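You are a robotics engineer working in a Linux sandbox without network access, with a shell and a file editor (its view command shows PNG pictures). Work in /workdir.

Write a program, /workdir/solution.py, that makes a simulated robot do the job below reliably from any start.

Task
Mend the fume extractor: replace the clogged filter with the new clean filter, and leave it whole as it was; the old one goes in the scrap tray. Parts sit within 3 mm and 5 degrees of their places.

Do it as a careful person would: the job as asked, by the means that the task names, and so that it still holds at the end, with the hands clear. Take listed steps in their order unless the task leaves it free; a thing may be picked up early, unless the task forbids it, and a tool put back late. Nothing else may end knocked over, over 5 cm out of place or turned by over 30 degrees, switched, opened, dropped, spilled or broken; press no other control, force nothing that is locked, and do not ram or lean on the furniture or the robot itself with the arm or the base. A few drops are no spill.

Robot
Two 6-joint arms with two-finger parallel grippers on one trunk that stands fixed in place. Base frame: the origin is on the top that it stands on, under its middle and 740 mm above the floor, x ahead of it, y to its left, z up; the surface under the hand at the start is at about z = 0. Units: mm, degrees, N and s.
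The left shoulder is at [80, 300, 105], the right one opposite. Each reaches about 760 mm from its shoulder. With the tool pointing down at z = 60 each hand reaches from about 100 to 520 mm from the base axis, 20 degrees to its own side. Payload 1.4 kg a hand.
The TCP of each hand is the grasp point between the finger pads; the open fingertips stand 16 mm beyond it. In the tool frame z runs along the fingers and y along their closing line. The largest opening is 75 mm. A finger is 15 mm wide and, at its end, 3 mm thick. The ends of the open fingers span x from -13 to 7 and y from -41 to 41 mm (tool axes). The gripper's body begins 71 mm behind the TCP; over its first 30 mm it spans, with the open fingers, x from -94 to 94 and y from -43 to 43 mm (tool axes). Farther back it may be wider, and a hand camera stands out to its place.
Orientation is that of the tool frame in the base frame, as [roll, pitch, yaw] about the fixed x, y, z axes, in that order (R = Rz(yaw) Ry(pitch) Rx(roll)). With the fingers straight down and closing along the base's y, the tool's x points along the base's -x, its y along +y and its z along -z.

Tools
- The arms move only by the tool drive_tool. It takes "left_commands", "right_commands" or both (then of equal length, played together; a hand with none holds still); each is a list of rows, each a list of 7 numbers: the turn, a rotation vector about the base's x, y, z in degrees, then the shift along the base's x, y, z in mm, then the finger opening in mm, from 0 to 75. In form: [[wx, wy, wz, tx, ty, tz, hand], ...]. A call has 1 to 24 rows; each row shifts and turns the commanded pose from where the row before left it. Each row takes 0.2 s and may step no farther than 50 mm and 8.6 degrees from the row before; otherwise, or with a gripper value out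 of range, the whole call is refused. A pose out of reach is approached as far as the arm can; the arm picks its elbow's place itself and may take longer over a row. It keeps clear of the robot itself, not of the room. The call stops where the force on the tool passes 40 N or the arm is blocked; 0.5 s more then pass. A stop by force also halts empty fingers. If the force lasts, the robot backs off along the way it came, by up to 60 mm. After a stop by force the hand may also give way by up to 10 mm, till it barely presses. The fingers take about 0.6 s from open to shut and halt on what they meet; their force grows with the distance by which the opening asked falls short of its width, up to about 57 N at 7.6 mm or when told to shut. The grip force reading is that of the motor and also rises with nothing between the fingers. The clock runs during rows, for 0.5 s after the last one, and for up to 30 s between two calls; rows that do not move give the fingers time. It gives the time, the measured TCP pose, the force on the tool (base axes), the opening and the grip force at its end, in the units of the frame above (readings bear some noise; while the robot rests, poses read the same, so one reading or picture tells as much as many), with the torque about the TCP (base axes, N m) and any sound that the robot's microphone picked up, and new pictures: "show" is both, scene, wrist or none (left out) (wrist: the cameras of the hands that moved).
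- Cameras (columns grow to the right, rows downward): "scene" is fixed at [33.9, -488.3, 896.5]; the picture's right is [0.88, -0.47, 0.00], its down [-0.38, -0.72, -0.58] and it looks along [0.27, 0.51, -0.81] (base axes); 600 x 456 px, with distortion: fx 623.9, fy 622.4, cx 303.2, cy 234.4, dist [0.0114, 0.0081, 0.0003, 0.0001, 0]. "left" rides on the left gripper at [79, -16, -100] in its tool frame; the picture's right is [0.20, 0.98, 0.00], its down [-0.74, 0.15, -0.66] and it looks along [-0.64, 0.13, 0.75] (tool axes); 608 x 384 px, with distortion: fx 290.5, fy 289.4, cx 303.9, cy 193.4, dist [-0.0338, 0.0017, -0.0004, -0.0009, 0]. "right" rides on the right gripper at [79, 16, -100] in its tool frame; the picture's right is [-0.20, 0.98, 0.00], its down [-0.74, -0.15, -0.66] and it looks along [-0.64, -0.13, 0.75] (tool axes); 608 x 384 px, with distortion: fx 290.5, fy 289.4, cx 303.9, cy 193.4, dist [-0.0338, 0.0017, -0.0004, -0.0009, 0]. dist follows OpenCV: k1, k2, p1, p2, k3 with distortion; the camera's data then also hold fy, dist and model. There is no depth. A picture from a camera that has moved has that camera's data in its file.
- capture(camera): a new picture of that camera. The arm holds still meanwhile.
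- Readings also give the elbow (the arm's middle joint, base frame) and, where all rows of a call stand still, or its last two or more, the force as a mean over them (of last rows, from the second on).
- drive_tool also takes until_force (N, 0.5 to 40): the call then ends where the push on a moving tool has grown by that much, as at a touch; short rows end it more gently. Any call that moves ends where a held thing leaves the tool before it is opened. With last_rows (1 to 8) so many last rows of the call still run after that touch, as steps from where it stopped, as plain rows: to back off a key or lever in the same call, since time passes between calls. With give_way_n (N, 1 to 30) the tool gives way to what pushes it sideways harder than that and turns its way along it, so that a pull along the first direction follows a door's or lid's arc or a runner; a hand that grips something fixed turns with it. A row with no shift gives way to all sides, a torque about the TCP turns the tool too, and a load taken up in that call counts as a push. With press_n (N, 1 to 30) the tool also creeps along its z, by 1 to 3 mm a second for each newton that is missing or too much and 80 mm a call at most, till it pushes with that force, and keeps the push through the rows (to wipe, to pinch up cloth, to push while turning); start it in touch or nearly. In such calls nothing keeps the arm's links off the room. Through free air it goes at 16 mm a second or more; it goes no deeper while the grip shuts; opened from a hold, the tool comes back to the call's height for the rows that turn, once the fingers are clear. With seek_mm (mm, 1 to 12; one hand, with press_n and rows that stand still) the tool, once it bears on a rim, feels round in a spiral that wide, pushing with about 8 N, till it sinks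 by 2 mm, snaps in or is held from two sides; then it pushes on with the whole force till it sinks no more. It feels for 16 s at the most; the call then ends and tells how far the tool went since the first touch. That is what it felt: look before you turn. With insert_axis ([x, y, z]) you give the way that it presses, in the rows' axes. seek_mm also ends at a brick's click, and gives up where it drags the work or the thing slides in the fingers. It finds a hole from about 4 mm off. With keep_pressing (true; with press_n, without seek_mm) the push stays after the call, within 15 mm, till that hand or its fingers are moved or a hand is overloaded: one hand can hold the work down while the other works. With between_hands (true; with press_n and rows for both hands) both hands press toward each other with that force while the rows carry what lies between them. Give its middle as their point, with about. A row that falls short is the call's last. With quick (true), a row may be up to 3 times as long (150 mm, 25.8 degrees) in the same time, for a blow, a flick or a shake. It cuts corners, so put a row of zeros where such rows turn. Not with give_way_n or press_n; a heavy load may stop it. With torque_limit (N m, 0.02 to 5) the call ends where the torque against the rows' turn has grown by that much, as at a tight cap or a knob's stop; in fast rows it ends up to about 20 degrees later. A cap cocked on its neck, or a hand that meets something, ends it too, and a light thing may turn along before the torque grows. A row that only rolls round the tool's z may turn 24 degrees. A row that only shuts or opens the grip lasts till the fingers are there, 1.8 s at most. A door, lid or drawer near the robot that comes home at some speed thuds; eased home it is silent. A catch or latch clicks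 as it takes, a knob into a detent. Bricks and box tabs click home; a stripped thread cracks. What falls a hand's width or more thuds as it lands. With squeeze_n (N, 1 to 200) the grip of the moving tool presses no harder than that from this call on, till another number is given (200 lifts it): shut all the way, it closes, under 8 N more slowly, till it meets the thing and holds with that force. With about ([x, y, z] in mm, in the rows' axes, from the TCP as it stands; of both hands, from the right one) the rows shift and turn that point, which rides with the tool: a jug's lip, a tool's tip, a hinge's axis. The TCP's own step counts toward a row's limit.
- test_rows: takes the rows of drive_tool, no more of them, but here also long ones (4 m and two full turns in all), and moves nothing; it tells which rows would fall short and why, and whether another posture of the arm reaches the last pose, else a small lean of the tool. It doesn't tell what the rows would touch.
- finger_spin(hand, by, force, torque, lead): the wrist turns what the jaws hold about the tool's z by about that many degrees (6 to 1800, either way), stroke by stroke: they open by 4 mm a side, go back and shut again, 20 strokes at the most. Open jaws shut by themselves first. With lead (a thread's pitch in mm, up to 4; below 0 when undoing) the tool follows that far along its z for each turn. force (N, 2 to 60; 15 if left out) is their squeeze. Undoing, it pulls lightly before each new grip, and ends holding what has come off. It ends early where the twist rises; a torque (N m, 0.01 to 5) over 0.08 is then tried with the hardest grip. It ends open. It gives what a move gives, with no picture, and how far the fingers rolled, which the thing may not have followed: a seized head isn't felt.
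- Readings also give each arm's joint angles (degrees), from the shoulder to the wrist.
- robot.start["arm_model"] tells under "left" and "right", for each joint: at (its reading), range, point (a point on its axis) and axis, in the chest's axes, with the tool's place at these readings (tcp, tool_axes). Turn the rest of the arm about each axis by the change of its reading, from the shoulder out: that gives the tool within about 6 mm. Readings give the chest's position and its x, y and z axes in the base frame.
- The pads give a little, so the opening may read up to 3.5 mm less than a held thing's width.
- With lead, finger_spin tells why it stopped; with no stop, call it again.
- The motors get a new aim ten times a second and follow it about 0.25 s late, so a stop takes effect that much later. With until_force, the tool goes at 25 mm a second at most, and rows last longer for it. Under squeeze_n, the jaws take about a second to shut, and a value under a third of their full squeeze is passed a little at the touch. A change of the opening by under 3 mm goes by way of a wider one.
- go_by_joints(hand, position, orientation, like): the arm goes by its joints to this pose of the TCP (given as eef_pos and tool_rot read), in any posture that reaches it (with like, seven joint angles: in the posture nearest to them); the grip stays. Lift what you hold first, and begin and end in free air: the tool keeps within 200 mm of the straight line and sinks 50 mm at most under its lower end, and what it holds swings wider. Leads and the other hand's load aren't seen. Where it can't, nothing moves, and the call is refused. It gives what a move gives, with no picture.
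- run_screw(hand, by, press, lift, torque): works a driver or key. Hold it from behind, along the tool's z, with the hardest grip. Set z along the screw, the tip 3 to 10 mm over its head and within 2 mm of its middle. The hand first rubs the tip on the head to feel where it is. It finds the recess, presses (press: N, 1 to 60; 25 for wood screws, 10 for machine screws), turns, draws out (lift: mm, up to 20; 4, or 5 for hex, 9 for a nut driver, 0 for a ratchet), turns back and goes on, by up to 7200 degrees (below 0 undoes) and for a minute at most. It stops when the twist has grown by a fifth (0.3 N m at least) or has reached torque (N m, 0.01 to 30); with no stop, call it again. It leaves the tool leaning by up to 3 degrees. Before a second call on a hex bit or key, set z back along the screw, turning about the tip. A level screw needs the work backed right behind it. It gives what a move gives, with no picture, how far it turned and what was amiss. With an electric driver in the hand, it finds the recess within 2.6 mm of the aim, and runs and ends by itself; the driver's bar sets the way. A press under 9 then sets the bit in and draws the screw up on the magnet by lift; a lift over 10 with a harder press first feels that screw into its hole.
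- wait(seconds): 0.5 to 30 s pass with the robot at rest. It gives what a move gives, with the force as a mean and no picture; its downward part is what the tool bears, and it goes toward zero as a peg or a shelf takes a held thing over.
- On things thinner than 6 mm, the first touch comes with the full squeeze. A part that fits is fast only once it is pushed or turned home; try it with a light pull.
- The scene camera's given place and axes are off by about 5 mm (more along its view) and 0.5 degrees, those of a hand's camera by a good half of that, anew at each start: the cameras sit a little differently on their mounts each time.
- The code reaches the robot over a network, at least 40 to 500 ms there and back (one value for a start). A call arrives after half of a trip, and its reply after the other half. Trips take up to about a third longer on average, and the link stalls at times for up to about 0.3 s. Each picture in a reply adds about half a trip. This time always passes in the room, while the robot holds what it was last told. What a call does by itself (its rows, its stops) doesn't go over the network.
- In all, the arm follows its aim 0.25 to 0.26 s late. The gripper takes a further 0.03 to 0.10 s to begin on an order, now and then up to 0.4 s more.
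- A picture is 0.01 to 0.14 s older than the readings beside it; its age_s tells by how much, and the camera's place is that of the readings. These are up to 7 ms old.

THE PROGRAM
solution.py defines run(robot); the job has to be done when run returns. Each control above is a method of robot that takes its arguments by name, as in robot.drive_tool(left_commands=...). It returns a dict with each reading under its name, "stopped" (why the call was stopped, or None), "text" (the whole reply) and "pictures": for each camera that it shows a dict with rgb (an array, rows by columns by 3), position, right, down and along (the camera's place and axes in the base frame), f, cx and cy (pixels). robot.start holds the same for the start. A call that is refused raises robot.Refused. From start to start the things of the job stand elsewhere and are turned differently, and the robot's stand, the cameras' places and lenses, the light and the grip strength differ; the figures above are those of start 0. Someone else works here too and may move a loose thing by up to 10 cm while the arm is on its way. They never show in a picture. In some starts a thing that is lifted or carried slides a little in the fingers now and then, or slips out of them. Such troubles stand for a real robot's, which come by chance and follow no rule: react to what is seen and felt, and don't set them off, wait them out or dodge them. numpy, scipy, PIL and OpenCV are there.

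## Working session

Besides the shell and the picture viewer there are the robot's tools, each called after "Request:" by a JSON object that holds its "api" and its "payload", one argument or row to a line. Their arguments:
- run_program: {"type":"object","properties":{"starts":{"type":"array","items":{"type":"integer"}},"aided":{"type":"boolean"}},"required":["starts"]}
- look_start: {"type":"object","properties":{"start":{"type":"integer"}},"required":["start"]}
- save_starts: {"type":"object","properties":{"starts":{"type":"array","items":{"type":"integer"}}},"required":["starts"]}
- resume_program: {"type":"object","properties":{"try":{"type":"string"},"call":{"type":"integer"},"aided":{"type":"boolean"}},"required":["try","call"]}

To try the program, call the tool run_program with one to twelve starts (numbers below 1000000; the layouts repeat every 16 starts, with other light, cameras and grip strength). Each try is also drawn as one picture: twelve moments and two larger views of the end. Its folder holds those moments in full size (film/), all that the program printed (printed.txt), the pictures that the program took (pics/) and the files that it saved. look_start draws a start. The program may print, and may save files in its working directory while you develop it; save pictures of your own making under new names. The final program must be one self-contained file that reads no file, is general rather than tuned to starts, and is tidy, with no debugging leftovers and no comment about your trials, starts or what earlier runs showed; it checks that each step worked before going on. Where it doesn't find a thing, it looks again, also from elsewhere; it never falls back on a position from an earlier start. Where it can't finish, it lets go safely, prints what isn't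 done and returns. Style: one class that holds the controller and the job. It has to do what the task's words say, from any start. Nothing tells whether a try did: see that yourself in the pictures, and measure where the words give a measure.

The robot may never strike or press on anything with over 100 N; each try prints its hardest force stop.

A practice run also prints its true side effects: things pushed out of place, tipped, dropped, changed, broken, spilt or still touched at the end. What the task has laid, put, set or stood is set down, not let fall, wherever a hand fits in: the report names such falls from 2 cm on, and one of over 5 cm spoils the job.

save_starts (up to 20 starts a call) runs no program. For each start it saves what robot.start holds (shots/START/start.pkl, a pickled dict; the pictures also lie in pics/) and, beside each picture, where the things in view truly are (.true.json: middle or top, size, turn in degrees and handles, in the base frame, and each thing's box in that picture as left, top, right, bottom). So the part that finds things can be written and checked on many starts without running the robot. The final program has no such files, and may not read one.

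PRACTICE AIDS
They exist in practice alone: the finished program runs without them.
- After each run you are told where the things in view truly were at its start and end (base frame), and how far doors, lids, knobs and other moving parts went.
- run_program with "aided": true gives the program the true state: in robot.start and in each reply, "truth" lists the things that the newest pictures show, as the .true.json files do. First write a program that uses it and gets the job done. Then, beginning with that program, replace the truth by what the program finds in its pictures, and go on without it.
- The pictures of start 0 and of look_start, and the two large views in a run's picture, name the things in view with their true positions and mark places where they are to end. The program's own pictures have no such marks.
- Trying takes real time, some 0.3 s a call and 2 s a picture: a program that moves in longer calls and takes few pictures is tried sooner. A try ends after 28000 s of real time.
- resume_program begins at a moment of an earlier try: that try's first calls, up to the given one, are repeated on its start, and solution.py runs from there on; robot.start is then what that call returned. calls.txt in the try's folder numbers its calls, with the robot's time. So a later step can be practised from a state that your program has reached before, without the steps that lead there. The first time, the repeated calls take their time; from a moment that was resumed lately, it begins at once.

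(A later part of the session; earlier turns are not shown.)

Request:
{"api": "run_program", "payload": {
  "starts": [4001,5122,6243,7364,8485,9606,10727,11848,12969,14090,15211,16332]
}}

```text
start 4001: the program ran to its end; ended at 245 s after 137 calls; force stops 0; side effects: none; picture: runs/019_start4001/film.png
truly, at the start (base frame, mm): fume extractor middle [342.0, -13.0, 46.0], turned -131.0 degrees; clean filter middle [264.0, 223.0, 22.0], turned -44.0 degrees; intake grille middle [342.0, -13.0, 100.0], turned -131.0 degrees; clogged filter middle [342.0, -13.0, 67.0], turned -131.0 degrees; scrap top [265.0, -298.0, 4.0], turned -109.0 degrees; blue parts board middle [319.0, 216.0, 5.0], turned -89.0 degrees; scrap tray middle [265.0, -298.0, 14.0], turned -109.0 degrees; blue plug middle [269.0, 540.0, 6.0], turned 90.0 degrees; extractor leaflet middle [593.0, -43.0, 133.0], turned -91.0 degrees; red plug middle [227.0, 552.0, 6.0], turned 90.0 degrees; orange t-shirt middle [464.0, -609.0, 39.0], its own corners (two of the hem, then the upper outer ends) [[440.0, -549.0, 5.0], [487.0, -600.0, 5.0], [454.0, -717.0, 5.0], [425.0, -634.0, 5.0]], the middle of its top edge [443.0, -625.0, 81.0], 17% lying open; washing basket middle [372.0, -628.0, 43.0], turned -90.0 degrees; orange plug middle [185.0, 580.0, 6.0], turned 90.0 degrees; green plug middle [143.0, 545.0, 6.0], turned 90.0 degrees; green t-shirt middle [257.0, -638.0, 39.0], its own corners (two of the hem, then the upper outer ends) [[338.0, -643.0, 6.0], [262.0, -661.0, 5.0], [241.0, -540.0, 5.0], [318.0, -711.0, 7.0]], the middle of its top edge [165.0, -585.0, 6.0], 17% lying open; white plug middle [101.0, 569.0, 6.0], turned 90.0 degrees
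truly, at the end (base frame, mm): fume extractor middle [342.0, -13.0, 46.0], turned -131.0 degrees; clean filter middle [341.0, -13.0, 67.0], turned -131.0 degrees; intake grille middle [342.0, -13.0, 100.0], turned -131.0 degrees; clogged filter middle [262.0, -302.0, 21.0], turned -110.0 degrees; scrap top [265.0, -298.0, 4.0], turned -109.0 degrees; scrap tray middle [265.0, -298.0, 14.0], turned -109.0 degrees; blue parts board middle [319.0, 216.0, 5.0], turned -89.0 degrees; blue plug middle [269.0, 540.0, 6.0], turned 90.0 degrees; red plug middle [227.0, 552.0, 6.0], turned 90.0 degrees; green plug middle [143.0, 545.0, 6.0], turned 90.0 degrees; orange plug middle [185.0, 580.0, 6.0], turned 90.0 degrees; white plug middle [101.0, 569.0, 6.0], turned 90.0 degrees; green t-shirt middle [257.0, -638.0, 39.0], its own corners (two of the hem, then the upper outer ends) [[338.0, -643.0, 6.0], [262.0, -661.0, 5.0], [241.0, -540.0, 5.0], [318.0, -711.0, 7.0]], the middle of its top edge [165.0, -585.0, 6.0], 17% lying open; washing basket middle [372.0, -628.0, 43.0], turned -90.0 degrees; orange t-shirt middle [464.0, -609.0, 39.0], its own corners (two of the hem, then the upper outer ends) [[440.0, -549.0, 5.0], [487.0, -600.0, 5.0], [454.0, -717.0, 5.0], [425.0, -634.0, 5.0]], the middle of its top edge [443.0, -625.0, 81.0], 17% lying open; extractor leaflet middle [593.0, -43.0, 133.0], turned -91.0 degrees
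The filter is changed.

start 5122: the program ran to its end; ended at 200 s after 119 calls; force stops 0; side effects: none; picture: runs/019_start5122/film.png
truly, at the start (base frame, mm): fume extractor middle [200.0, -11.0, 46.0], turned -129.0 degrees; clean filter middle [267.0, 283.0, 22.0], turned -99.0 degrees; intake grille middle [200.0, -11.0, 100.0], turned -129.0 degrees; clogged filter middle [200.0, -11.0, 67.0], turned -129.0 degrees; scrap top [346.0, -258.0, 4.0], turned -89.0 degrees; scrap tray middle [346.0, -258.0, 14.0], turned -89.0 degrees; blue parts board middle [310.0, 308.0, 5.0], turned -81.0 degrees; extractor leaflet middle [578.0, 85.0, 133.0], turned -90.0 degrees; orange t-shirt middle [464.0, -559.0, 39.0], its own corners (two of the hem, then the upper outer ends) [[440.0, -499.0, 5.0], [487.0, -550.0, 5.0], [454.0, -667.0, 5.0], [425.0, -584.0, 5.0]], the middle of its top edge [443.0, -575.0, 81.0], 17% lying open; washing basket middle [372.0, -578.0, 43.0], turned -90.0 degrees; green plug middle [143.0, 595.0, 6.0], turned 90.0 degrees; orange plug middle [185.0, 630.0, 6.0], turned 90.0 degrees
truly, at the end (base frame, mm): fume extractor middle [201.0, -11.0, 46.0], turned -129.0 degrees; clean filter middle [200.0, -10.0, 67.0], turned -129.0 degrees; intake grille middle [201.0, -11.0, 100.0], turned -129.0 degrees; clogged filter middle [345.0, -262.0, 21.0], turned -89.0 degrees; scrap top [346.0, -258.0, 4.0], turned -89.0 degrees; blue parts board middle [310.0, 308.0, 5.0], turned -81.0 degrees; scrap tray middle [346.0, -258.0, 14.0], turned -89.0 degrees; green t-shirt middle [257.0, -588.0, 39.0], its own corners (two of the hem, then the upper outer ends) [[338.0, -593.0, 6.0], [262.0, -611.0,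 5.0], [241.0, -490.0, 5.0], [318.0, -661.0, 7.0]], the middle of its top edge [165.0, -535.0, 6.0], 17% lying open; blue plug middle [269.0, 590.0, 6.0], turned 90.0 degrees; red plug middle [227.0, 602.0, 6.0], turned 90.0 degrees; washing basket middle [372.0, -578.0, 43.0], turned -90.0 degrees; orange t-shirt middle [464.0, -559.0, 39.0], its own corners (two of the hem, then the upper outer ends) [[440.0, -499.0, 5.0], [487.0, -550.0, 5.0], [454.0, -667.0, 5.0], [425.0, -584.0, 5.0]], the middle of its top edge [443.0, -575.0, 81.0], 17% lying open; white plug middle [101.0, 619.0, 6.0], turned 90.0 degrees; extractor leaflet middle [578.0, 85.0, 133.0], turned -90.0 degrees
The filter is changed.

start 6243: the program ran to its end; ended at 178 s after 114 calls; force stops 0; side effects: none; picture: runs/019_start6243/film.png
truly, at the start (base frame, mm): fume extractor middle [271.0, -9.0, 46.0], turned -84.0 degrees; clean filter middle [230.0, 347.0, 22.0], turned -88.0 degrees; intake grille middle [271.0, -9.0, 100.0], turned -84.0 degrees; clogged filter middle [271.0, -9.0, 67.0], turned -84.0 degrees; scrap top [303.0, -239.0, 4.0], turned -70.0 degrees; blue parts board middle [302.0, 350.0, 5.0], turned -88.0 degrees; scrap tray middle [303.0, -239.0, 14.0], turned -70.0 degrees; orange t-shirt middle [464.0, -509.0, 39.0], its own corners (two of the hem, then the upper outer ends) [[440.0, -449.0, 5.0], [487.0, -500.0, 5.0], [454.0, -617.0, 5.0], [425.0, -534.0, 5.0]], the middle of its top edge [443.0, -525.0, 81.0], 17% lying open; washing basket middle [372.0, -528.0, 43.0], turned -90.0 degrees; green t-shirt middle [257.0, -538.0, 39.0], its own corners (two of the hem, then the upper outer ends) [[338.0, -543.0, 6.0], [262.0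, -561.0, 5.0], [241.0, -440.0, 5.0], [318.0, -611.0, 7.0]], the middle of its top edge [165.0, -485.0, 6.0], 17% lying open; extractor leaflet middle [586.0, 15.0, 133.0], turned -89.0 degrees
truly, at the end (base frame, mm): fume extractor middle [271.0, -9.0, 46.0], turned -84.0 degrees; clean filter middle [270.0, -8.0, 67.0], turned 97.0 degrees; intake grille middle [271.0, -9.0, 100.0], turned -83.0 degrees; clogged filter middle [302.0, -243.0, 21.0], turned -70.0 degrees; scrap top [303.0, -239.0, 4.0], turned -70.0 degrees; blue parts board middle [302.0, 350.0, 5.0], turned -88.0 degrees; scrap tray middle [303.0, -239.0, 14.0], turned -70.0 degrees; green t-shirt middle [257.0, -538.0, 39.0], its own corners (two of the hem, then the upper outer ends) [[338.0, -543.0, 6.0], [262.0, -561.0, 5.0], [241.0, -440.0, 5.0], [318.0, -611.0, 7.0]], the middle of its top edge [165.0, -485.0, 6.0], 17% lying open; washing basket middle [372.0, -528.0, 43.0], turned -90.0 degrees; orange t-shirt middle [464.0, -509.0, 39.0], its own corners (two of the hem, then the upper outer ends) [[440.0, -449.0, 5.0], [487.0, -500.0, 5.0], [454.0, -617.0, 5.0], [425.0, -534.0, 5.0]], the middle of its top edge [443.0, -525.0, 81.0], 17% lying open
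The filter is changed.

start 7364: the program ran to its end; ended at 174 s after 107 calls; force stops 0; side effects: none; picture: runs/019_start7364/film.png
truly, at the start (base frame, mm): fume extractor middle [319.0, 18.0, 46.0], turned -107.0 degrees; clean filter middle [267.0, 249.0, 22.0], turned -21.0 degrees; intake grille middle [319.0, 18.0, 100.0], turned -107.0 degrees; clogged filter middle [319.0, 18.0, 67.0], turned -107.0 degrees; scrap top [368.0, -218.0, 4.0], turned -93.0 degrees; scrap tray middle [368.0, -218.0, 14.0], turned -93.0 degrees; blue parts board middle [306.0, 232.0, 5.0], turned -101.0 degrees; orange t-shirt middle [464.0, -559.0, 39.0], its own corners (two of the hem, then the upper outer ends) [[440.0, -499.0, 5.0], [487.0, -550.0, 5.0], [454.0, -667.0, 5.0], [425.0, -584.0, 5.0]], the middle of its top edge [443.0, -575.0, 81.0], 17% lying open; washing basket middle [372.0, -578.0, 43.0], turned -90.0 degrees; extractor leaflet middle [591.0, 34.0, 133.0], turned -89.0 degrees; green t-shirt middle [257.0, -588.0, 39.0], its own corners (two of the hem, then the upper outer ends) [[338.0, -593.0, 6.0], [262.0, -611.0, 5.0], [241.0, -490.0, 5.0], [318.0, -661.0, 7.0]], the middle of its top edge [165.0, -535.0, 6.0], 17% lying open
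truly, at the end (base frame, mm): fume extractor middle [319.0, 18.0, 46.0], turned -107.0 degrees; clean filter middle [319.0, 18.0, 67.0], turned -107.0 degrees; intake grille middle [319.0, 18.0, 100.0], turned -107.0 degrees; clogged filter middle [368.0, -223.0, 21.0], turned -93.0 degrees; scrap top [368.0, -218.0, 4.0], turned -93.0 degrees; blue parts board middle [306.0, 232.0, 5.0], turned -101.0 degrees; scrap tray middle [368.0, -218.0, 14.0], turned -93.0 degrees; green t-shirt middle [257.0, -588.0, 39.0], its own corners (two of the hem, then the upper outer ends) [[338.0, -593.0, 6.0], [262.0, -611.0, 5.0], [241.0, -490.0, 5.0], [318.0, -661.0, 7.0]], the middle of its top edge [165.0, -535.0, 6.0], 17% lying open; washing basket middle [372.0, -578.0, 43.0], turned -90.0 degrees; orange t-shirt middle [464.0, -559.0, 39.0], its own corners (two of the hem, then the upper outer ends) [[440.0, -499.0, 5.0], [487.0, -550.0, 5.0], [454.0, -667.0, 5.0], [425.0, -584.0, 5.0]], the middle of its top edge [443.0, -575.0, 81.0], 17% lying open
The filter is changed.

start 8485: the program ran to its end; ended at 150 s after 102 calls; force stops 0; side effects: none; picture: runs/019_start8485/film.png
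truly, at the start (base frame, mm): fume extractor middle [376.0, 58.0, 46.0], turned -112.0 degrees; clean filter middle [370.0, 326.0, 22.0], turned -117.0 degrees; intake grille middle [376.0, 58.0, 100.0], turned -112.0 degrees; clogged filter middle [376.0, 58.0, 67.0], turned -112.0 degrees; scrap top [354.0, -234.0, 4.0], turned -60.0 degrees; blue parts board middle [348.0, 345.0, 5.0], turned -97.0 degrees; scrap tray middle [354.0, -234.0, 14.0], turned -60.0 degrees; washing basket middle [422.0, -528.0, 43.0], turned -90.0 degrees; orange t-shirt middle [514.0, -509.0, 39.0], its own corners (two of the hem, then the upper outer ends) [[490.0, -449.0, 5.0], [537.0, -500.0, 5.0], [504.0, -617.0, 5.0], [475.0, -534.0, 5.0]], the middle of its top edge [493.0, -525.0, 81.0], 17% lying open; green t-shirt middle [307.0, -538.0, 39.0], its own corners (two of the hem, then the upper outer ends) [[388.0, -543.0, 6.0], [312.0, -561.0, 5.0], [291.0, -440.0, 5.0], [368.0, -611.0, 7.0]], the middle of its top edge [215.0, -485.0, 6.0], 17% lying open; extractor leaflet middle [637.0, 75.0, 133.0], turned -92.0 degrees; green plug middle [193.0, 645.0, 6.0], turned 90.0 degrees
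truly, at the end (base frame, mm): fume extractor middle [376.0, 58.0, 46.0], turned -112.0 degrees; clean filter middle [376.0, 59.0, 67.0], turned -112.0 degrees; intake grille middle [376.0, 58.0, 100.0], turned -112.0 degrees; clogged filter middle [356.0, -235.0, 21.0], turned 119.0 degrees; scrap top [354.0, -234.0, 4.0], turned -60.0 degrees; blue parts board middle [348.0, 345.0, 5.0], turned -97.0 degrees; scrap tray middle [354.0, -234.0, 14.0], turned -60.0 degrees; green t-shirt middle [307.0, -538.0, 39.0], its own corners (two of the hem, then the upper outer ends) [[388.0, -543.0, 6.0], [312.0, -561.0, 5.0], [291.0, -440.0, 5.0], [368.0, -611.0, 7.0]], the middle of its top edge [215.0, -485.0, 6.0], 17% lying open; washing basket middle [422.0, -528.0, 43.0], turned -90.0 degrees; orange t-shirt middle [514.0, -509.0, 39.0], its own corners (two of the hem, then the upper outer ends) [[490.0, -449.0, 5.0], [537.0, -500.0, 5.0], [504.0, -617.0, 5.0], [475.0, -534.0, 5.0]], the middle of its top edge [493.0, -525.0, 81.0], 17% lying open; green plug middle [193.0, 645.0, 6.0], turned 90.0 degrees; blue plug middle [319.0, 640.0, 6.0], turned 90.0 degrees; red plug middle [277.0, 652.0, 6.0], turned 90.0 degrees; orange plug middle [235.0, 680.0, 6.0], turned 90.0 degrees
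The filter is changed.

start 9606: the program ran to its end; ended at 203 s after 115 calls; force stops 0; side effects: none; picture: runs/019_start9606/film.png
truly, at the start (base frame, mm): fume extractor middle [301.0, -102.0, 46.0], turned -100.0 degrees; clean filter middle [277.0, 243.0, 22.0], turned -3.0 degrees; intake grille middle [301.0, -102.0, 100.0], turned -100.0 degrees; clogged filter middle [301.0, -102.0, 67.0], turned -100.0 degrees; scrap top [283.0, -306.0, 4.0], turned -74.0 degrees; blue parts board middle [315.0, 258.0, 5.0], turned -88.0 degrees; scrap tray middle [283.0, -306.0, 14.0], turned -74.0 degrees; extractor leaflet middle [591.0, -35.0, 133.0], turned -92.0 degrees; orange t-shirt middle [464.0, -609.0, 39.0], its own corners (two of the hem, then the upper outer ends) [[440.0, -549.0, 5.0], [487.0, -600.0, 5.0], [454.0, -717.0, 5.0], [425.0, -634.0, 5.0]], the middle of its top edge [443.0, -625.0, 81.0], 17% lying open; washing basket middle [372.0, -628.0, 43.0], turned -90.0 degrees; green t-shirt middle [257.0, -638.0, 39.0], its own corners (two of the hem, then the upper outer ends) [[338.0, -643.0, 6.0], [262.0, -661.0, 5.0], [241.0, -540.0, 5.0], [318.0, -711.0, 7.0]], the middle of its top edge [165.0, -585.0, 6.0], 17% lying open
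truly, at the end (base frame, mm): fume extractor middle [301.0, -102.0, 46.0], turned -100.0 degrees; clean filter middle [301.0, -102.0, 67.0], turned -100.0 degrees; intake grille middle [301.0, -102.0, 100.0], turned -100.0 degrees; clogged filter middle [282.0, -310.0, 21.0], turned -74.0 degrees; scrap top [283.0, -306.0, 4.0], turned -74.0 degrees; scrap tray middle [283.0, -306.0, 14.0], turned -74.0 degrees; blue parts board middle [315.0, 258.0, 5.0], turned -88.0 degrees; green t-shirt middle [257.0, -638.0, 39.0], its own corners (two of the hem, then the upper outer ends) [[338.0, -643.0, 6.0], [262.0, -661.0, 5.0], [241.0, -540.0, 5.0], [318.0, -711.0, 7.0]], the middle of its top edge [165.0, -585.0, 6.0], 17% lying open; washing basket middle [372.0, -628.0, 43.0], turned -90.0 degrees; orange t-shirt middle [464.0, -609.0, 39.0], its own corners (two of the hem, then the upper outer ends) [[440.0, -549.0, 5.0], [487.0, -600.0, 5.0], [454.0, -717.0, 5.0], [425.0, -634.0, 5.0]], the middle of its top edge [443.0, -625.0, 81.0], 17% lying open
Trying again: no hold on the grille serves.
The filter is changed.

start 10727: the program ran to its end; ended at 187 s after 125 calls; force stops 0; side effects: none; picture: runs/019_start10727/film.png
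truly, at the start (base frame, mm): fume extractor middle [293.0, -83.0, 46.0], turned -67.0 degrees; clean filter middle [284.0, 280.0, 22.0], turned -113.0 degrees; intake grille middle [293.0, -83.0, 100.0], turned -67.0 degrees; clogged filter middle [293.0, -83.0, 67.0], turned -67.0 degrees; scrap top [367.0, -323.0, 4.0], turned -68.0 degrees; scrap tray middle [367.0, -323.0, 14.0], turned -68.0 degrees; blue parts board middle [350.0, 252.0, 5.0], turned -113.0 degrees; blue plug middle [319.0, 540.0, 6.0], turned 90.0 degrees; red plug middle [277.0, 552.0, 6.0], turned 90.0 degrees; extractor leaflet middle [629.0, -91.0, 133.0], turned -90.0 degrees; green plug middle [193.0, 545.0, 6.0], turned 90.0 degrees; orange t-shirt middle [514.0, -609.0, 39.0], its own corners (two of the hem, then the upper outer ends) [[490.0, -549.0, 5.0], [537.0, -600.0, 5.0], [504.0, -717.0, 5.0], [475.0, -634.0, 5.0]], the middle of its top edge [493.0, -625.0, 81.0], 17% lying open; orange plug middle [235.0, 580.0, 6.0], turned 90.0 degrees; washing basket middle [422.0, -628.0, 43.0], turned -90.0 degrees; green t-shirt middle [307.0, -638.0, 39.0], its own corners (two of the hem, then the upper outer ends) [[388.0, -643.0, 6.0], [312.0, -661.0, 5.0], [291.0, -540.0, 5.0], [368.0, -711.0, 7.0]], the middle of its top edge [215.0, -585.0, 6.0], 17% lying open
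truly, at the end (base frame, mm): fume extractor middle [293.0, -83.0, 46.0], turned -67.0 degrees; clean filter middle [294.0, -82.0, 67.0], turned 113.0 degrees; intake grille middle [293.0, -83.0, 100.0], turned -68.0 degrees; clogged filter middle [363.0, -322.0, 21.0], turned 111.0 degrees; scrap top [367.0, -323.0, 4.0], turned -68.0 degrees; scrap tray middle [367.0, -323.0, 14.0], turned -68.0 degrees; blue parts board middle [350.0, 252.0, 5.0], turned -113.0 degrees; green plug middle [193.0, 545.0, 6.0], turned 90.0 degrees; red plug middle [277.0, 552.0, 6.0], turned 90.0 degrees; blue plug middle [319.0, 540.0, 6.0], turned 90.0 degrees; orange plug middle [235.0, 580.0, 6.0], turned 90.0 degrees; green t-shirt middle [307.0, -638.0, 39.0], its own corners (two of the hem, then the upper outer ends) [[388.0, -643.0, 6.0], [312.0, -661.0, 5.0], [291.0, -540.0, 5.0], [368.0, -711.0, 7.0]], the middle of its top edge [215.0, -585.0, 6.0], 17% lying open; washing basket middle [422.0, -628.0, 43.0], turned -90.0 degrees; orange t-shirt middle [514.0, -609.0, 39.0], its own corners (two of the hem, then the upper outer ends) [[490.0, -549.0, 5.0], [537.0, -600.0, 5.0], [504.0, -717.0, 5.0], [475.0, -634.0, 5.0]], the middle of its top edge [493.0, -625.0, 81.0], 17% lying open
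The filter is changed.

start 11848: the program ran to its end; ended at 196 s after 126 calls; force stops 0; side effects: none; picture: runs/019_start11848/film.png
truly, at the start (base frame, mm): fume extractor middle [259.0, 29.0, 46.0], turned -59.0 degrees; clean filter middle [258.0, 252.0, 22.0], turned 3.0 degrees; intake grille middle [259.0, 29.0, 100.0], turned -59.0 degrees; clogged filter middle [259.0, 29.0, 67.0], turned -59.0 degrees; scrap top [280.0, -223.0, 4.0], turned -116.0 degrees; blue parts board middle [294.0, 276.0, 5.0], turned -89.0 degrees; scrap tray middle [280.0, -223.0, 14.0], turned -116.0 degrees; orange t-shirt middle [464.0, -509.0, 39.0], its own corners (two of the hem, then the upper outer ends) [[440.0, -449.0, 5.0], [487.0, -500.0, 5.0], [454.0, -617.0, 5.0], [425.0, -534.0, 5.0]], the middle of its top edge [443.0, -525.0, 81.0], 17% lying open; washing basket middle [372.0, -528.0, 43.0], turned -90.0 degrees; extractor leaflet middle [576.0, 71.0, 133.0], turned -94.0 degrees; green plug middle [143.0, 645.0, 6.0], turned 90.0 degrees
truly, at the end (base frame, mm): fume extractor middle [259.0, 29.0, 46.0], turned -59.0 degrees; clean filter middle [259.0, 30.0, 67.0], turned -59.0 degrees; intake grille middle [259.0, 29.0, 100.0], turned -59.0 degrees; clogged filter middle [280.0, -227.0, 21.0], turned 64.0 degrees; scrap top [280.0, -223.0, 4.0], turned -116.0 degrees; blue parts board middle [294.0, 276.0, 5.0], turned -89.0 degrees; scrap tray middle [280.0, -223.0, 14.0], turned -116.0 degrees; green t-shirt middle [257.0, -538.0, 39.0], its own corners (two of the hem, then the upper outer ends) [[338.0, -543.0, 6.0], [262.0, -561.0, 5.0], [241.0, -440.0, 5.0], [318.0, -611.0, 7.0]], the middle of its top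 edge [165.0, -485.0, 6.0], 17% lying open; washing basket middle [372.0, -528.0, 43.0], turned -90.0 degrees; orange t-shirt middle [464.0, -509.0, 39.0], its own corners (two of the hem, then the upper outer ends) [[440.0, -449.0, 5.0], [487.0, -500.0, 5.0], [454.0, -617.0, 5.0], [425.0, -534.0, 5.0]], the middle of its top edge [443.0, -525.0, 81.0], 17% lying open; blue plug middle [269.0, 640.0, 6.0], turned 90.0 degrees; red plug middle [227.0, 652.0, 6.0], turned 90.0 degrees; orange plug middle [185.0, 680.0, 6.0], turned 90.0 degrees; extractor leaflet middle [576.0, 71.0, 133.0], turned -94.0 degrees
Trying again: the scrap tray is not where it was.
The filter is changed.

start 12969: the program ran to its end; ended at 164 s after 105 calls; force stops 0; side effects: none; picture: runs/019_start12969/film.png
truly, at the start (base frame, mm): fume extractor middle [249.0, 143.0, 46.0], turned -77.0 degrees; clean filter middle [403.0, 181.0, 17.0], turned 84.0 degrees; intake grille middle [249.0, 143.0, 100.0], turned -77.0 degrees; clogged filter middle [249.0, 143.0, 67.0], turned -77.0 degrees; scrap top [292.0, -137.0, 4.0], turned -75.0 degrees; orange t-shirt middle [464.0, -409.0, 39.0], its own corners (two of the hem, then the upper outer ends) [[440.0, -349.0, 5.0], [487.0, -400.0, 5.0], [454.0, -517.0, 5.0], [425.0, -434.0, 5.0]], the middle of its top edge [443.0, -425.0, 81.0], 17% lying open; washing basket middle [372.0, -428.0, 43.0], turned -90.0 degrees; green t-shirt middle [257.0, -438.0, 39.0], its own corners (two of the hem, then the upper outer ends) [[338.0, -443.0, 6.0], [262.0, -461.0, 5.0], [241.0, -340.0, 5.0], [318.0, -511.0, 7.0]], the middle of its top edge [165.0, -385.0, 6.0], 17% lying open; blue parts board middle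 [289.0, 455.0, 5.0], turned -106.0 degrees; scrap tray middle [292.0, -137.0, 14.0], turned -75.0 degrees; extractor leaflet middle [585.0, 135.0, 133.0], turned -89.0 degrees
truly, at the end (base frame, mm): fume extractor middle [249.0, 143.0, 46.0], turned -77.0 degrees; clean filter middle [249.0, 143.0, 67.0], turned -77.0 degrees; intake grille middle [249.0, 143.0, 100.0], turned -76.0 degrees; clogged filter middle [291.0, -128.0, 21.0], turned -165.0 degrees; scrap top [292.0, -137.0, 4.0], turned -75.0 degrees; green t-shirt middle [257.0, -438.0, 39.0], its own corners (two of the hem, then the upper outer ends) [[338.0, -443.0, 6.0], [262.0, -461.0, 5.0], [241.0, -340.0, 5.0], [318.0, -511.0, 7.0]], the middle of its top edge [165.0, -385.0, 6.0], 17% lying open; blue parts board middle [289.0, 455.0, 5.0], turned -106.0 degrees; washing basket middle [372.0, -428.0, 43.0], turned -90.0 degrees; scrap tray middle [292.0, -137.0, 14.0], turned -75.0 degrees; orange t-shirt middle [464.0, -409.0, 39.0], its own corners (two of the hem, then the upper outer ends) [[440.0, -349.0, 5.0], [487.0, -400.0, 5.0], [454.0, -517.0, 5.0], [425.0, -434.0, 5.0]], the middle of its top edge [443.0, -425.0, 81.0], 17% lying open; extractor leaflet middle [585.0, 135.0, 133.0], turned -89.0 degrees; blue plug middle [269.0, 740.0, 6.0], turned 90.0 degrees; red plug middle [227.0, 752.0, 6.0], turned 90.0 degrees
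The filter is changed.

start 14090: the program ran to its end; ended at 159 s after 99 calls; force stops 0; side effects: none; picture: runs/019_start14090/film.png
truly, at the start (base frame, mm): fume extractor middle [282.0, -125.0, 46.0], turned -70.0 degrees; clean filter middle [269.0, 157.0, 22.0], turned 11.0 degrees; intake grille middle [282.0, -125.0, 100.0], turned -70.0 degrees; clogged filter middle [282.0, -125.0, 67.0], turned -70.0 degrees; scrap top [305.0, -361.0, 4.0], turned -96.0 degrees; scrap tray middle [305.0, -361.0, 14.0], turned -96.0 degrees; blue parts board middle [343.0, 165.0, 5.0], turned -79.0 degrees; blue plug middle [319.0, 490.0, 6.0], turned 90.0 degrees; extractor leaflet middle [638.0, -98.0, 133.0], turned -90.0 degrees; orange t-shirt middle [514.0, -659.0, 39.0], its own corners (two of the hem, then the upper outer ends) [[490.0, -599.0, 5.0], [537.0, -650.0, 5.0], [504.0, -767.0, 5.0], [475.0, -684.0, 5.0]], the middle of its top edge [493.0, -675.0, 81.0], 17% lying open; washing basket middle [422.0, -678.0, 43.0], turned -90.0 degrees; green t-shirt middle [307.0, -688.0, 39.0], its own corners (two of the hem, then the upper outer ends) [[388.0, -693.0, 6.0], [312.0, -711.0, 5.0], [291.0, -590.0, 5.0], [368.0, -761.0, 7.0]], the middle of its top edge [215.0, -635.0, 6.0], 17% lying open
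truly, at the end (base frame, mm): fume extractor middle [282.0, -124.0, 46.0], turned -70.0 degrees; clean filter middle [281.0, -125.0, 67.0], turned 110.0 degrees; intake grille middle [282.0, -124.0, 100.0], turned -70.0 degrees; clogged filter middle [302.0, -366.0, 21.0], turned -96.0 degrees; scrap top [305.0, -361.0, 4.0], turned -96.0 degrees; scrap tray middle [305.0, -361.0, 14.0], turned -96.0 degrees; green plug middle [193.0, 495.0, 6.0], turned 90.0 degrees; red plug middle [277.0, 502.0, 6.0], turned 90.0 degrees; blue plug middle [319.0, 490.0, 6.0], turned 90.0 degrees; orange plug middle [235.0, 530.0, 6.0], turned 90.0 degrees; blue parts board middle [343.0, 165.0, 5.0], turned -79.0 degrees; green t-shirt middle [307.0, -688.0, 39.0], its own corners (two of the hem, then the upper outer ends) [[388.0, -693.0, 6.0], [312.0, -711.0, 5.0], [291.0, -590.0, 5.0], [368.0, -761.0, 7.0]], the middle of its top edge [215.0, -635.0, 6.0], 17% lying open; washing basket middle [422.0, -678.0, 43.0], turned -90.0 degrees; orange t-shirt middle [514.0, -659.0, 39.0], its own corners (two of the hem, then the upper outer ends) [[490.0, -599.0, 5.0], [537.0, -650.0, 5.0], [504.0, -767.0, 5.0], [475.0, -684.0, 5.0]], the middle of its top edge [493.0, -675.0, 81.0], 17% lying open
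The filter is changed.

start 15211: the program ran to its end; ended at 203 s after 119 calls; force stops 0; side effects: none; picture: runs/019_start15211/film.png
truly, at the start (base frame, mm): fume extractor middle [184.0, -84.0, 46.0], turned -25.0 degrees; clean filter middle [221.0, 213.0, 22.0], turned -95.0 degrees; intake grille middle [184.0, -84.0, 100.0], turned -25.0 degrees; clogged filter middle [184.0, -84.0, 67.0], turned -25.0 degrees; scrap top [446.0, -276.0, 4.0], turned -77.0 degrees; scrap tray middle [446.0, -276.0, 14.0], turned -77.0 degrees; blue parts board middle [292.0, 206.0, 5.0], turned -95.0 degrees; extractor leaflet middle [587.0, 84.0, 133.0], turned -88.0 degrees; blue plug middle [269.0, 540.0, 6.0], turned 90.0 degrees; red plug middle [227.0, 552.0, 6.0], turned 90.0 degrees; orange t-shirt middle [464.0, -609.0, 39.0], its own corners (two of the hem, then the upper outer ends) [[440.0, -549.0, 5.0], [487.0, -600.0, 5.0], [454.0, -717.0, 5.0], [425.0, -634.0, 5.0]], the middle of its top edge [443.0, -625.0, 81.0], 17% lying open; washing basket middle [372.0, -628.0, 43.0], turned -90.0 degrees; white plug middle [101.0, 569.0, 6.0], turned 90.0 degrees
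truly, at the end (base frame, mm): fume extractor middle [184.0, -84.0, 46.0], turned -25.0 degrees; clean filter middle [184.0, -83.0, 67.0], turned -25.0 degrees; intake grille middle [184.0, -84.0, 100.0], turned -25.0 degrees; clogged filter middle [446.0, -283.0, 21.0], turned 103.0 degrees; blue parts board middle [292.0, 206.0, 5.0], turned -95.0 degrees; blue plug middle [269.0, 540.0, 6.0], turned 90.0 degrees; scrap tray middle [446.0, -276.0, 14.0], turned -77.0 degrees; red plug middle [227.0, 552.0, 6.0], turned 90.0 degrees; green plug middle [143.0, 545.0, 6.0], turned 90.0 degrees; orange plug middle [185.0, 580.0, 6.0], turned 90.0 degrees; green t-shirt middle [257.0, -638.0, 39.0], its own corners (two of the hem, then the upper outer ends) [[338.0, -643.0, 6.0], [262.0, -661.0, 5.0], [241.0, -540.0, 5.0], [318.0, -711.0, 7.0]], the middle of its top edge [165.0, -585.0, 6.0], 17% lying open; washing basket middle [372.0, -628.0, 43.0], turned -90.0 degrees; orange t-shirt middle [464.0, -609.0, 39.0], its own corners (two of the hem, then the upper outer ends) [[440.0, -549.0, 5.0], [487.0, -600.0, 5.0], [454.0, -717.0, 5.0], [425.0, -634.0, 5.0]], the middle of its top edge [443.0, -625.0, 81.0], 17% lying open; extractor leaflet middle [587.0, 84.0, 133.0], turned -88.0 degrees
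Trying again: the grille has moved.
The filter is changed.

start 16332: the program ran to its end; ended at 204 s after 127 calls; force stops 0; side effects: none; picture: runs/019_start16332/film.png
truly, at the start (base frame, mm): fume extractor middle [372.0, -125.0, 46.0], turned -103.0 degrees; clean filter middle [342.0, 217.0, 22.0], turned 88.0 degrees; intake grille middle [372.0, -125.0, 100.0], turned -103.0 degrees; clogged filter middle [372.0, -125.0, 67.0], turned -103.0 degrees; scrap top [364.0, -363.0, 4.0], turned -75.0 degrees; scrap tray middle [364.0, -363.0, 14.0], turned -75.0 degrees; blue parts board middle [348.0, 197.0, 5.0], turned -109.0 degrees; blue plug middle [319.0, 490.0, 6.0], turned 90.0 degrees; red plug middle [277.0, 502.0, 6.0], turned 90.0 degrees; orange plug middle [235.0, 530.0, 6.0], turned 90.0 degrees; green plug middle [193.0, 495.0, 6.0], turned 90.0 degrees; extractor leaflet middle [645.0, -96.0, 133.0], turned -89.0 degrees; white plug middle [151.0, 519.0, 6.0], turned 90.0 degrees; orange t-shirt middle [514.0, -659.0, 39.0], its own corners (two of the hem, then the upper outer ends) [[490.0, -599.0, 5.0], [537.0, -650.0, 5.0], [504.0, -767.0, 5.0], [475.0, -684.0, 5.0]], the middle of its top edge [493.0, -675.0, 81.0], 17% lying open; washing basket middle [422.0, -678.0, 43.0], turned -90.0 degrees; green t-shirt middle [307.0, -688.0, 39.0], its own corners (two of the hem, then the upper outer ends) [[388.0, -693.0, 6.0], [312.0, -711.0, 5.0], [291.0, -590.0, 5.0], [368.0, -761.0, 7.0]], the middle of its top edge [215.0, -635.0, 6.0], 17% lying open
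truly, at the end (base frame, mm): fume extractor middle [372.0, -125.0, 46.0], turned -103.0 degrees; clean filter middle [371.0, -126.0, 67.0], turned 77.0 degrees; intake grille middle [372.0, -125.0, 100.0], turned -103.0 degrees; clogged filter middle [360.0, -362.0, 21.0], turned 105.0 degrees; scrap top [364.0, -363.0, 4.0], turned -75.0 degrees; scrap tray middle [364.0, -363.0, 14.0], turned -75.0 degrees; green plug middle [193.0, 495.0, 6.0], turned 90.0 degrees; red plug middle [277.0, 502.0, 6.0], turned 90.0 degrees; blue plug middle [319.0, 490.0, 6.0], turned 90.0 degrees; orange plug middle [235.0, 530.0, 6.0], turned 90.0 degrees; blue parts board middle [348.0, 197.0, 5.0], turned -109.0 degrees; white plug middle [151.0, 519.0, 6.0], turned 90.0 degrees; green t-shirt middle [307.0, -688.0, 39.0], its own corners (two of the hem, then the upper outer ends) [[388.0, -693.0, 6.0], [312.0, -711.0, 5.0], [291.0, -590.0, 5.0], [368.0, -761.0, 7.0]], the middle of its top edge [215.0, -635.0, 6.0], 17% lying open; washing basket middle [422.0, -678.0, 43.0], turned -90.0 degrees; orange t-shirt middle [514.0, -659.0, 39.0], its own corners (two of the hem, then the upper outer ends) [[490.0, -599.0, 5.0], [537.0, -650.0, 5.0], [504.0, -767.0, 5.0], [475.0, -684.0, 5.0]], the middle of its top edge [493.0, -675.0, 81.0], 17% lying open
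The filter is changed.
```

View /workdir/runs/019_start9606/film.png

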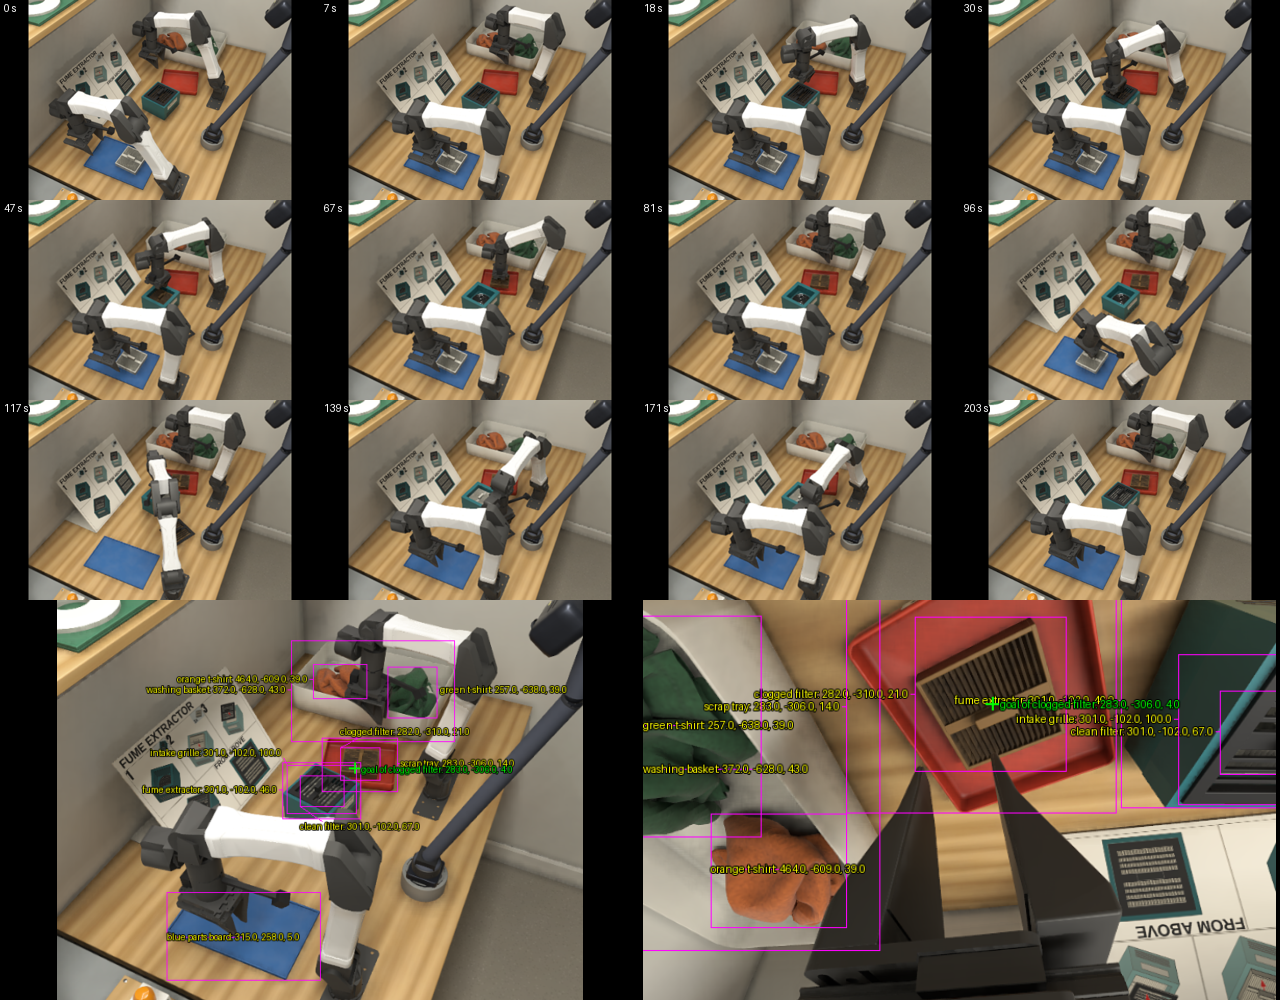

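View /workdir/runs/019_start11848/film.png

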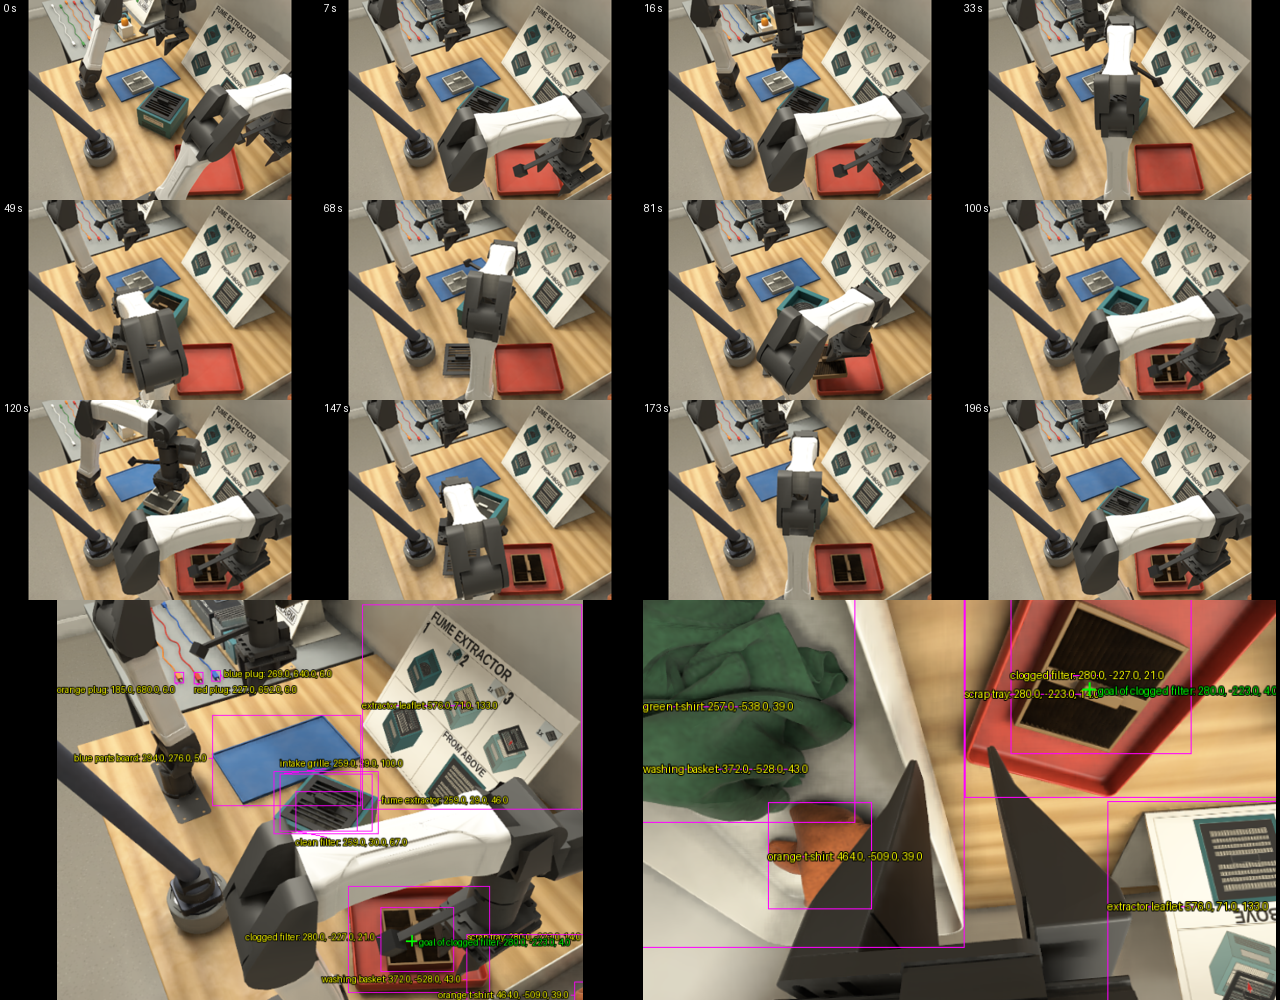

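View /workdir/runs/019_start15211/film.png

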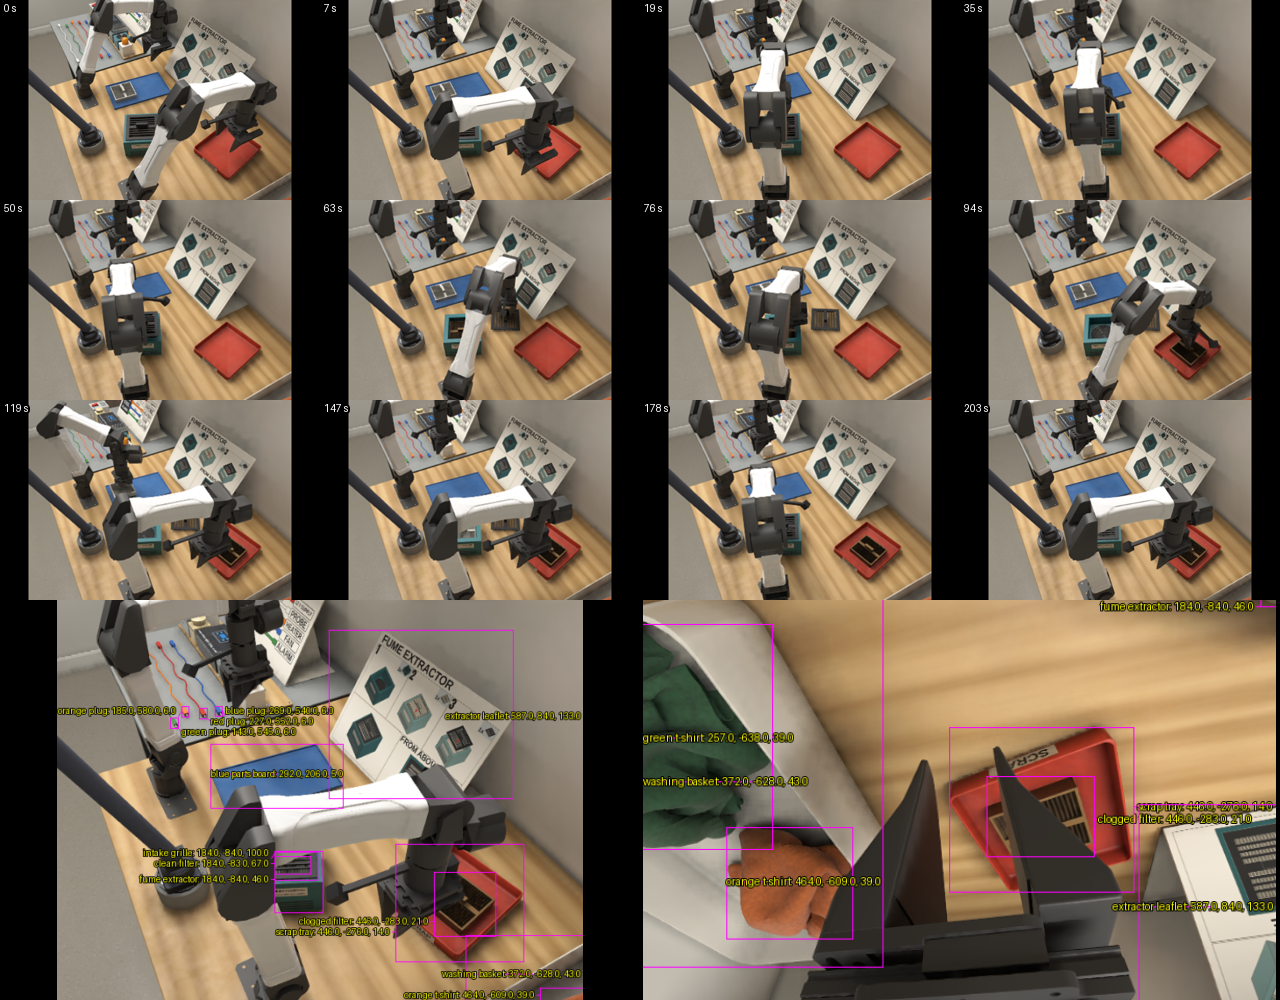

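```bash
cd /workdir && cp solution.py solution_final_019.py; ls runs/019_start11848; ls runs/019_start11848/pics | head -100 | tr '\n' ' '; head -60 runs/019_start11848/calls.txt | cut -c1-150; grep -il "thud\|slip\|left the tool" runs/019_*/*.txt
```

```text
calls.txt
film
film.png
pics
printed.txt
solution.py
000_left.json 000_left.png 000_right.json 000_right.png 000_scene.json 000_scene.png 001_scene.json 001_scene.png 005_scene.json 005_scene.png 006_left.json 006_left.png 007_right.json 007_right.png 008_scene.json 008_scene.png 009_left.json 009_left.png 010_right.json 010_right.png 013_scene.json 013_scene.png 014_left.json 014_left.png 015_scene.json 015_scene.png 020_right.json 020_right.png 021_scene.json 021_scene.png 023_right.json 023_right.png 025_right.json 025_right.png 028_right.json 028_right.png 031_right.json 031_right.png 032_scene.json 032_scene.png 034_right.json 034_right.png 041_right.json 041_right.png 045_right.json 045_right.png 048_right.json 048_right.png 050_right.json 050_right.png 052_right.json 052_right.png 056_right.json 056_right.png 059_right.json 059_right.png 060_scene.json 060_scene.png 061_left.json 061_left.png 062_right.json 062_right.png 065_right.json 065_right.png 071_right.json 071_right.png 075_left.json 075_left.png 078_left.json 078_left.png 080_left.json 080_left.png 082_left.json 082_left.png 086_left.json 086_left.png 088_left.json 088_left.png 092_left.json 092_left.png 094_left.json 094_left.png 096_left.json 096_left.png 099_left.json 099_left.png 101_left.json 101_left.png 104_left.json 104_left.png 109_right.json 109_right.png 112_right.json 112_right.png 114_right.json 114_right.png 116_right.json 116_right.png 120_right.json 120_right.png 1 0.2 s capture
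2 3.5 s drive_tool
3 6.5 s drive_tool
4 6.7 s capture
5 7.0 s capture
6 7.1 s capture
7 10.1 s capture
8 10.3 s capture
9 10.5 s capture
10 15.8 s drive_tool
11 15.9 s capture
12 16.2 s capture
13 19.4 s capture
14 23.2 s drive_tool
15 28.6 s drive_tool
16 30.7 s drive_tool
17 30.8 s capture
18 32.9 s capture
19 35.5 s drive_tool
20 35.6 s capture
21 37.3 s drive_tool
22 37.4 s capture
23 38.9 s drive_tool
24 39.0 s capture
25 40.8 s drive_tool
26 42.2 s drive_tool
27 42.4 s capture
28 42.8 s capture
29 46.9 s drive_tool
30 47.0 s capture
31 49.1 s drive_tool
32 51.1 s drive_tool
33 52.8 s drive_tool
34 54.6 s drive_tool
35 54.7 s capture
36 60.7 s drive_tool
37 64.9 s drive_tool
38 65.0 s capture
39 68.3 s drive_tool
40 68.4 s capture
41 70.0 s drive_tool
42 70.1 s capture
43 71.8 s drive_tool
44 71.9 s capture
45 73.7 s drive_tool
46 76.0 s drive_tool
47 76.1 s capture
48 80.1 s drive_tool
49 80.2 s capture
50 81.1 s capture
51 81.3 s capture
52 81.5 s capture
53 86.5 s drive_tool
54 86.6 s capture
55 89.7 s drive_tool
56 91.8 s drive_tool
57 93.4 s drive_tool
58 95.3 s drive_tool
59 95.4 s capture
60 99.8 s drive_tool
```

```bash
cd /workdir && ls runs/019_start15211/pics/*.png | xargs -n1 basename | head -24 | tr '\n' ' '; echo; head -30 runs/019_start15211/calls.txt | tr '\n' ';'; echo; ls runs/019_start9606/pics/*.png | xargs -n1 basename | tail -28 | tr '\n' ' '; echo; tail -42 runs/019_start9606/calls.txt | tr '\n' ';'; echo; tail -62 runs/019_start4001/calls.txt | tr '\n' ';'; cat runs/019_start15211/printed.txt
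```

```text
000_left.png 000_right.png 000_scene.png 001_scene.png 005_scene.png 006_left.png 007_right.png 008_scene.png 011_right.png 012_scene.png 015_right.png 016_scene.png 020_right.png 021_scene.png 023_right.png 026_right.png 028_right.png 031_right.png 033_scene.png 036_right.png 042_right.png 045_right.png 047_right.png 050_right.png 
1 0.2 s capture;2 3.4 s drive_tool;3 6.5 s drive_tool;4 6.6 s capture;5 6.8 s capture;6 7.0 s capture;7 10.6 s capture;8 16.5 s drive_tool;9 16.6 s capture;10 18.7 s capture;11 25.6 s drive_tool;12 25.7 s capture;13 27.4 s capture;14 34.8 s drive_tool;15 37.5 s drive_tool;16 37.6 s capture;17 39.6 s capture;18 43.4 s drive_tool;19 43.5 s capture;20 45.2 s drive_tool;21 45.3 s capture;22 46.8 s drive_tool;23 46.9 s capture;24 48.7 s drive_tool;25 50.2 s drive_tool;26 50.3 s capture;27 50.7 s capture;28 57.1 s drive_tool;29 57.2 s capture;30 59.4 s drive_tool;
058_scene.png 062_left.png 063_scene.png 065_left.png 068_left.png 070_left.png 074_left.png 078_left.png 081_left.png 084_left.png 086_left.png 088_left.png 091_left.png 094_left.png 097_left.png 103_right.png 108_left.png 113_right.png 116_right.png 118_right.png 120_right.png 123_right.png 126_right.png 129_right.png 131_right.png 133_right.png 136_right.png 139_right.png 
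74 117.0 s capture;75 119.0 s drive_tool;76 120.9 s drive_tool;77 121.1 s capture;78 125.2 s drive_tool;79 125.4 s capture;80 132.3 s drive_tool;81 134.3 s drive_tool;82 139.3 s drive_tool;83 139.4 s capture;84 145.8 s drive_tool;85 151.3 s drive_tool;86 153.1 s drive_tool;87 153.3 s capture;88 160.2 s drive_tool;89 161.9 s drive_tool;90 166.8 s drive_tool;91 167.2 s capture;92 170.6 s drive_tool;93 170.8 s capture;94 172.5 s drive_tool;95 172.7 s capture;96 174.2 s drive_tool;97 174.3 s capture;98 176.2 s drive_tool;99 177.7 s drive_tool;100 177.9 s capture;101 181.7 s drive_tool;102 182.1 s capture;103 185.7 s drive_tool;104 187.2 s drive_tool;105 187.3 s capture;106 189.2 s drive_tool;107 189.3 s capture;108 191.0 s drive_tool;109 191.1 s capture;110 193.1 s drive_tool;111 193.3 s capture;112 195.4 s drive_tool;113 197.3 s drive_tool;114 197.4 s capture;115 202.6 s drive_tool;
76 146.2 s capture;77 149.3 s drive_tool;78 149.6 s capture;79 151.7 s drive_tool;80 152.0 s capture;81 153.8 s drive_tool;82 154.2 s capture;83 156.3 s drive_tool;84 158.1 s drive_tool;85 158.5 s capture;86 163.1 s drive_tool;87 163.4 s capture;88 166.5 s drive_tool;89 168.2 s drive_tool;90 168.6 s capture;91 170.4 s drive_tool;92 170.8 s capture;93 172.6 s drive_tool;94 173.1 s capture;95 177.3 s drive_tool;96 177.7 s capture;97 180.3 s drive_tool;98 180.7 s capture;99 183.0 s drive_tool;100 185.0 s drive_tool;101 185.5 s capture;102 189.6 s drive_tool;103 190.0 s capture;104 193.0 s drive_tool;105 193.3 s capture;106 195.3 s drive_tool;107 195.8 s capture;108 197.5 s drive_tool;109 197.9 s capture;110 200.1 s drive_tool;111 201.8 s drive_tool;112 202.1 s capture;113 206.1 s drive_tool;114 206.5 s capture;115 209.9 s drive_tool;116 211.7 s drive_tool;117 212.1 s capture;118 213.9 s drive_tool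;119 214.3 s capture;120 216.2 s drive_tool;121 216.6 s capture;122 218.8 s drive_tool;123 219.2 s capture;124 221.5 s drive_tool;125 223.6 s drive_tool;126 225.5 s drive_tool;127 227.0 s drive_tool;128 227.4 s capture;129 229.3 s drive_tool;130 229.8 s capture;131 231.5 s drive_tool;132 231.8 s capture;133 235.0 s drive_tool;134 237.5 s drive_tool;135 239.4 s drive_tool;136 239.8 s capture;137 245.1 s drive_tool;Trying again: the grille has moved.
The filter is changed.xargs: basename: terminated by signal 13
```

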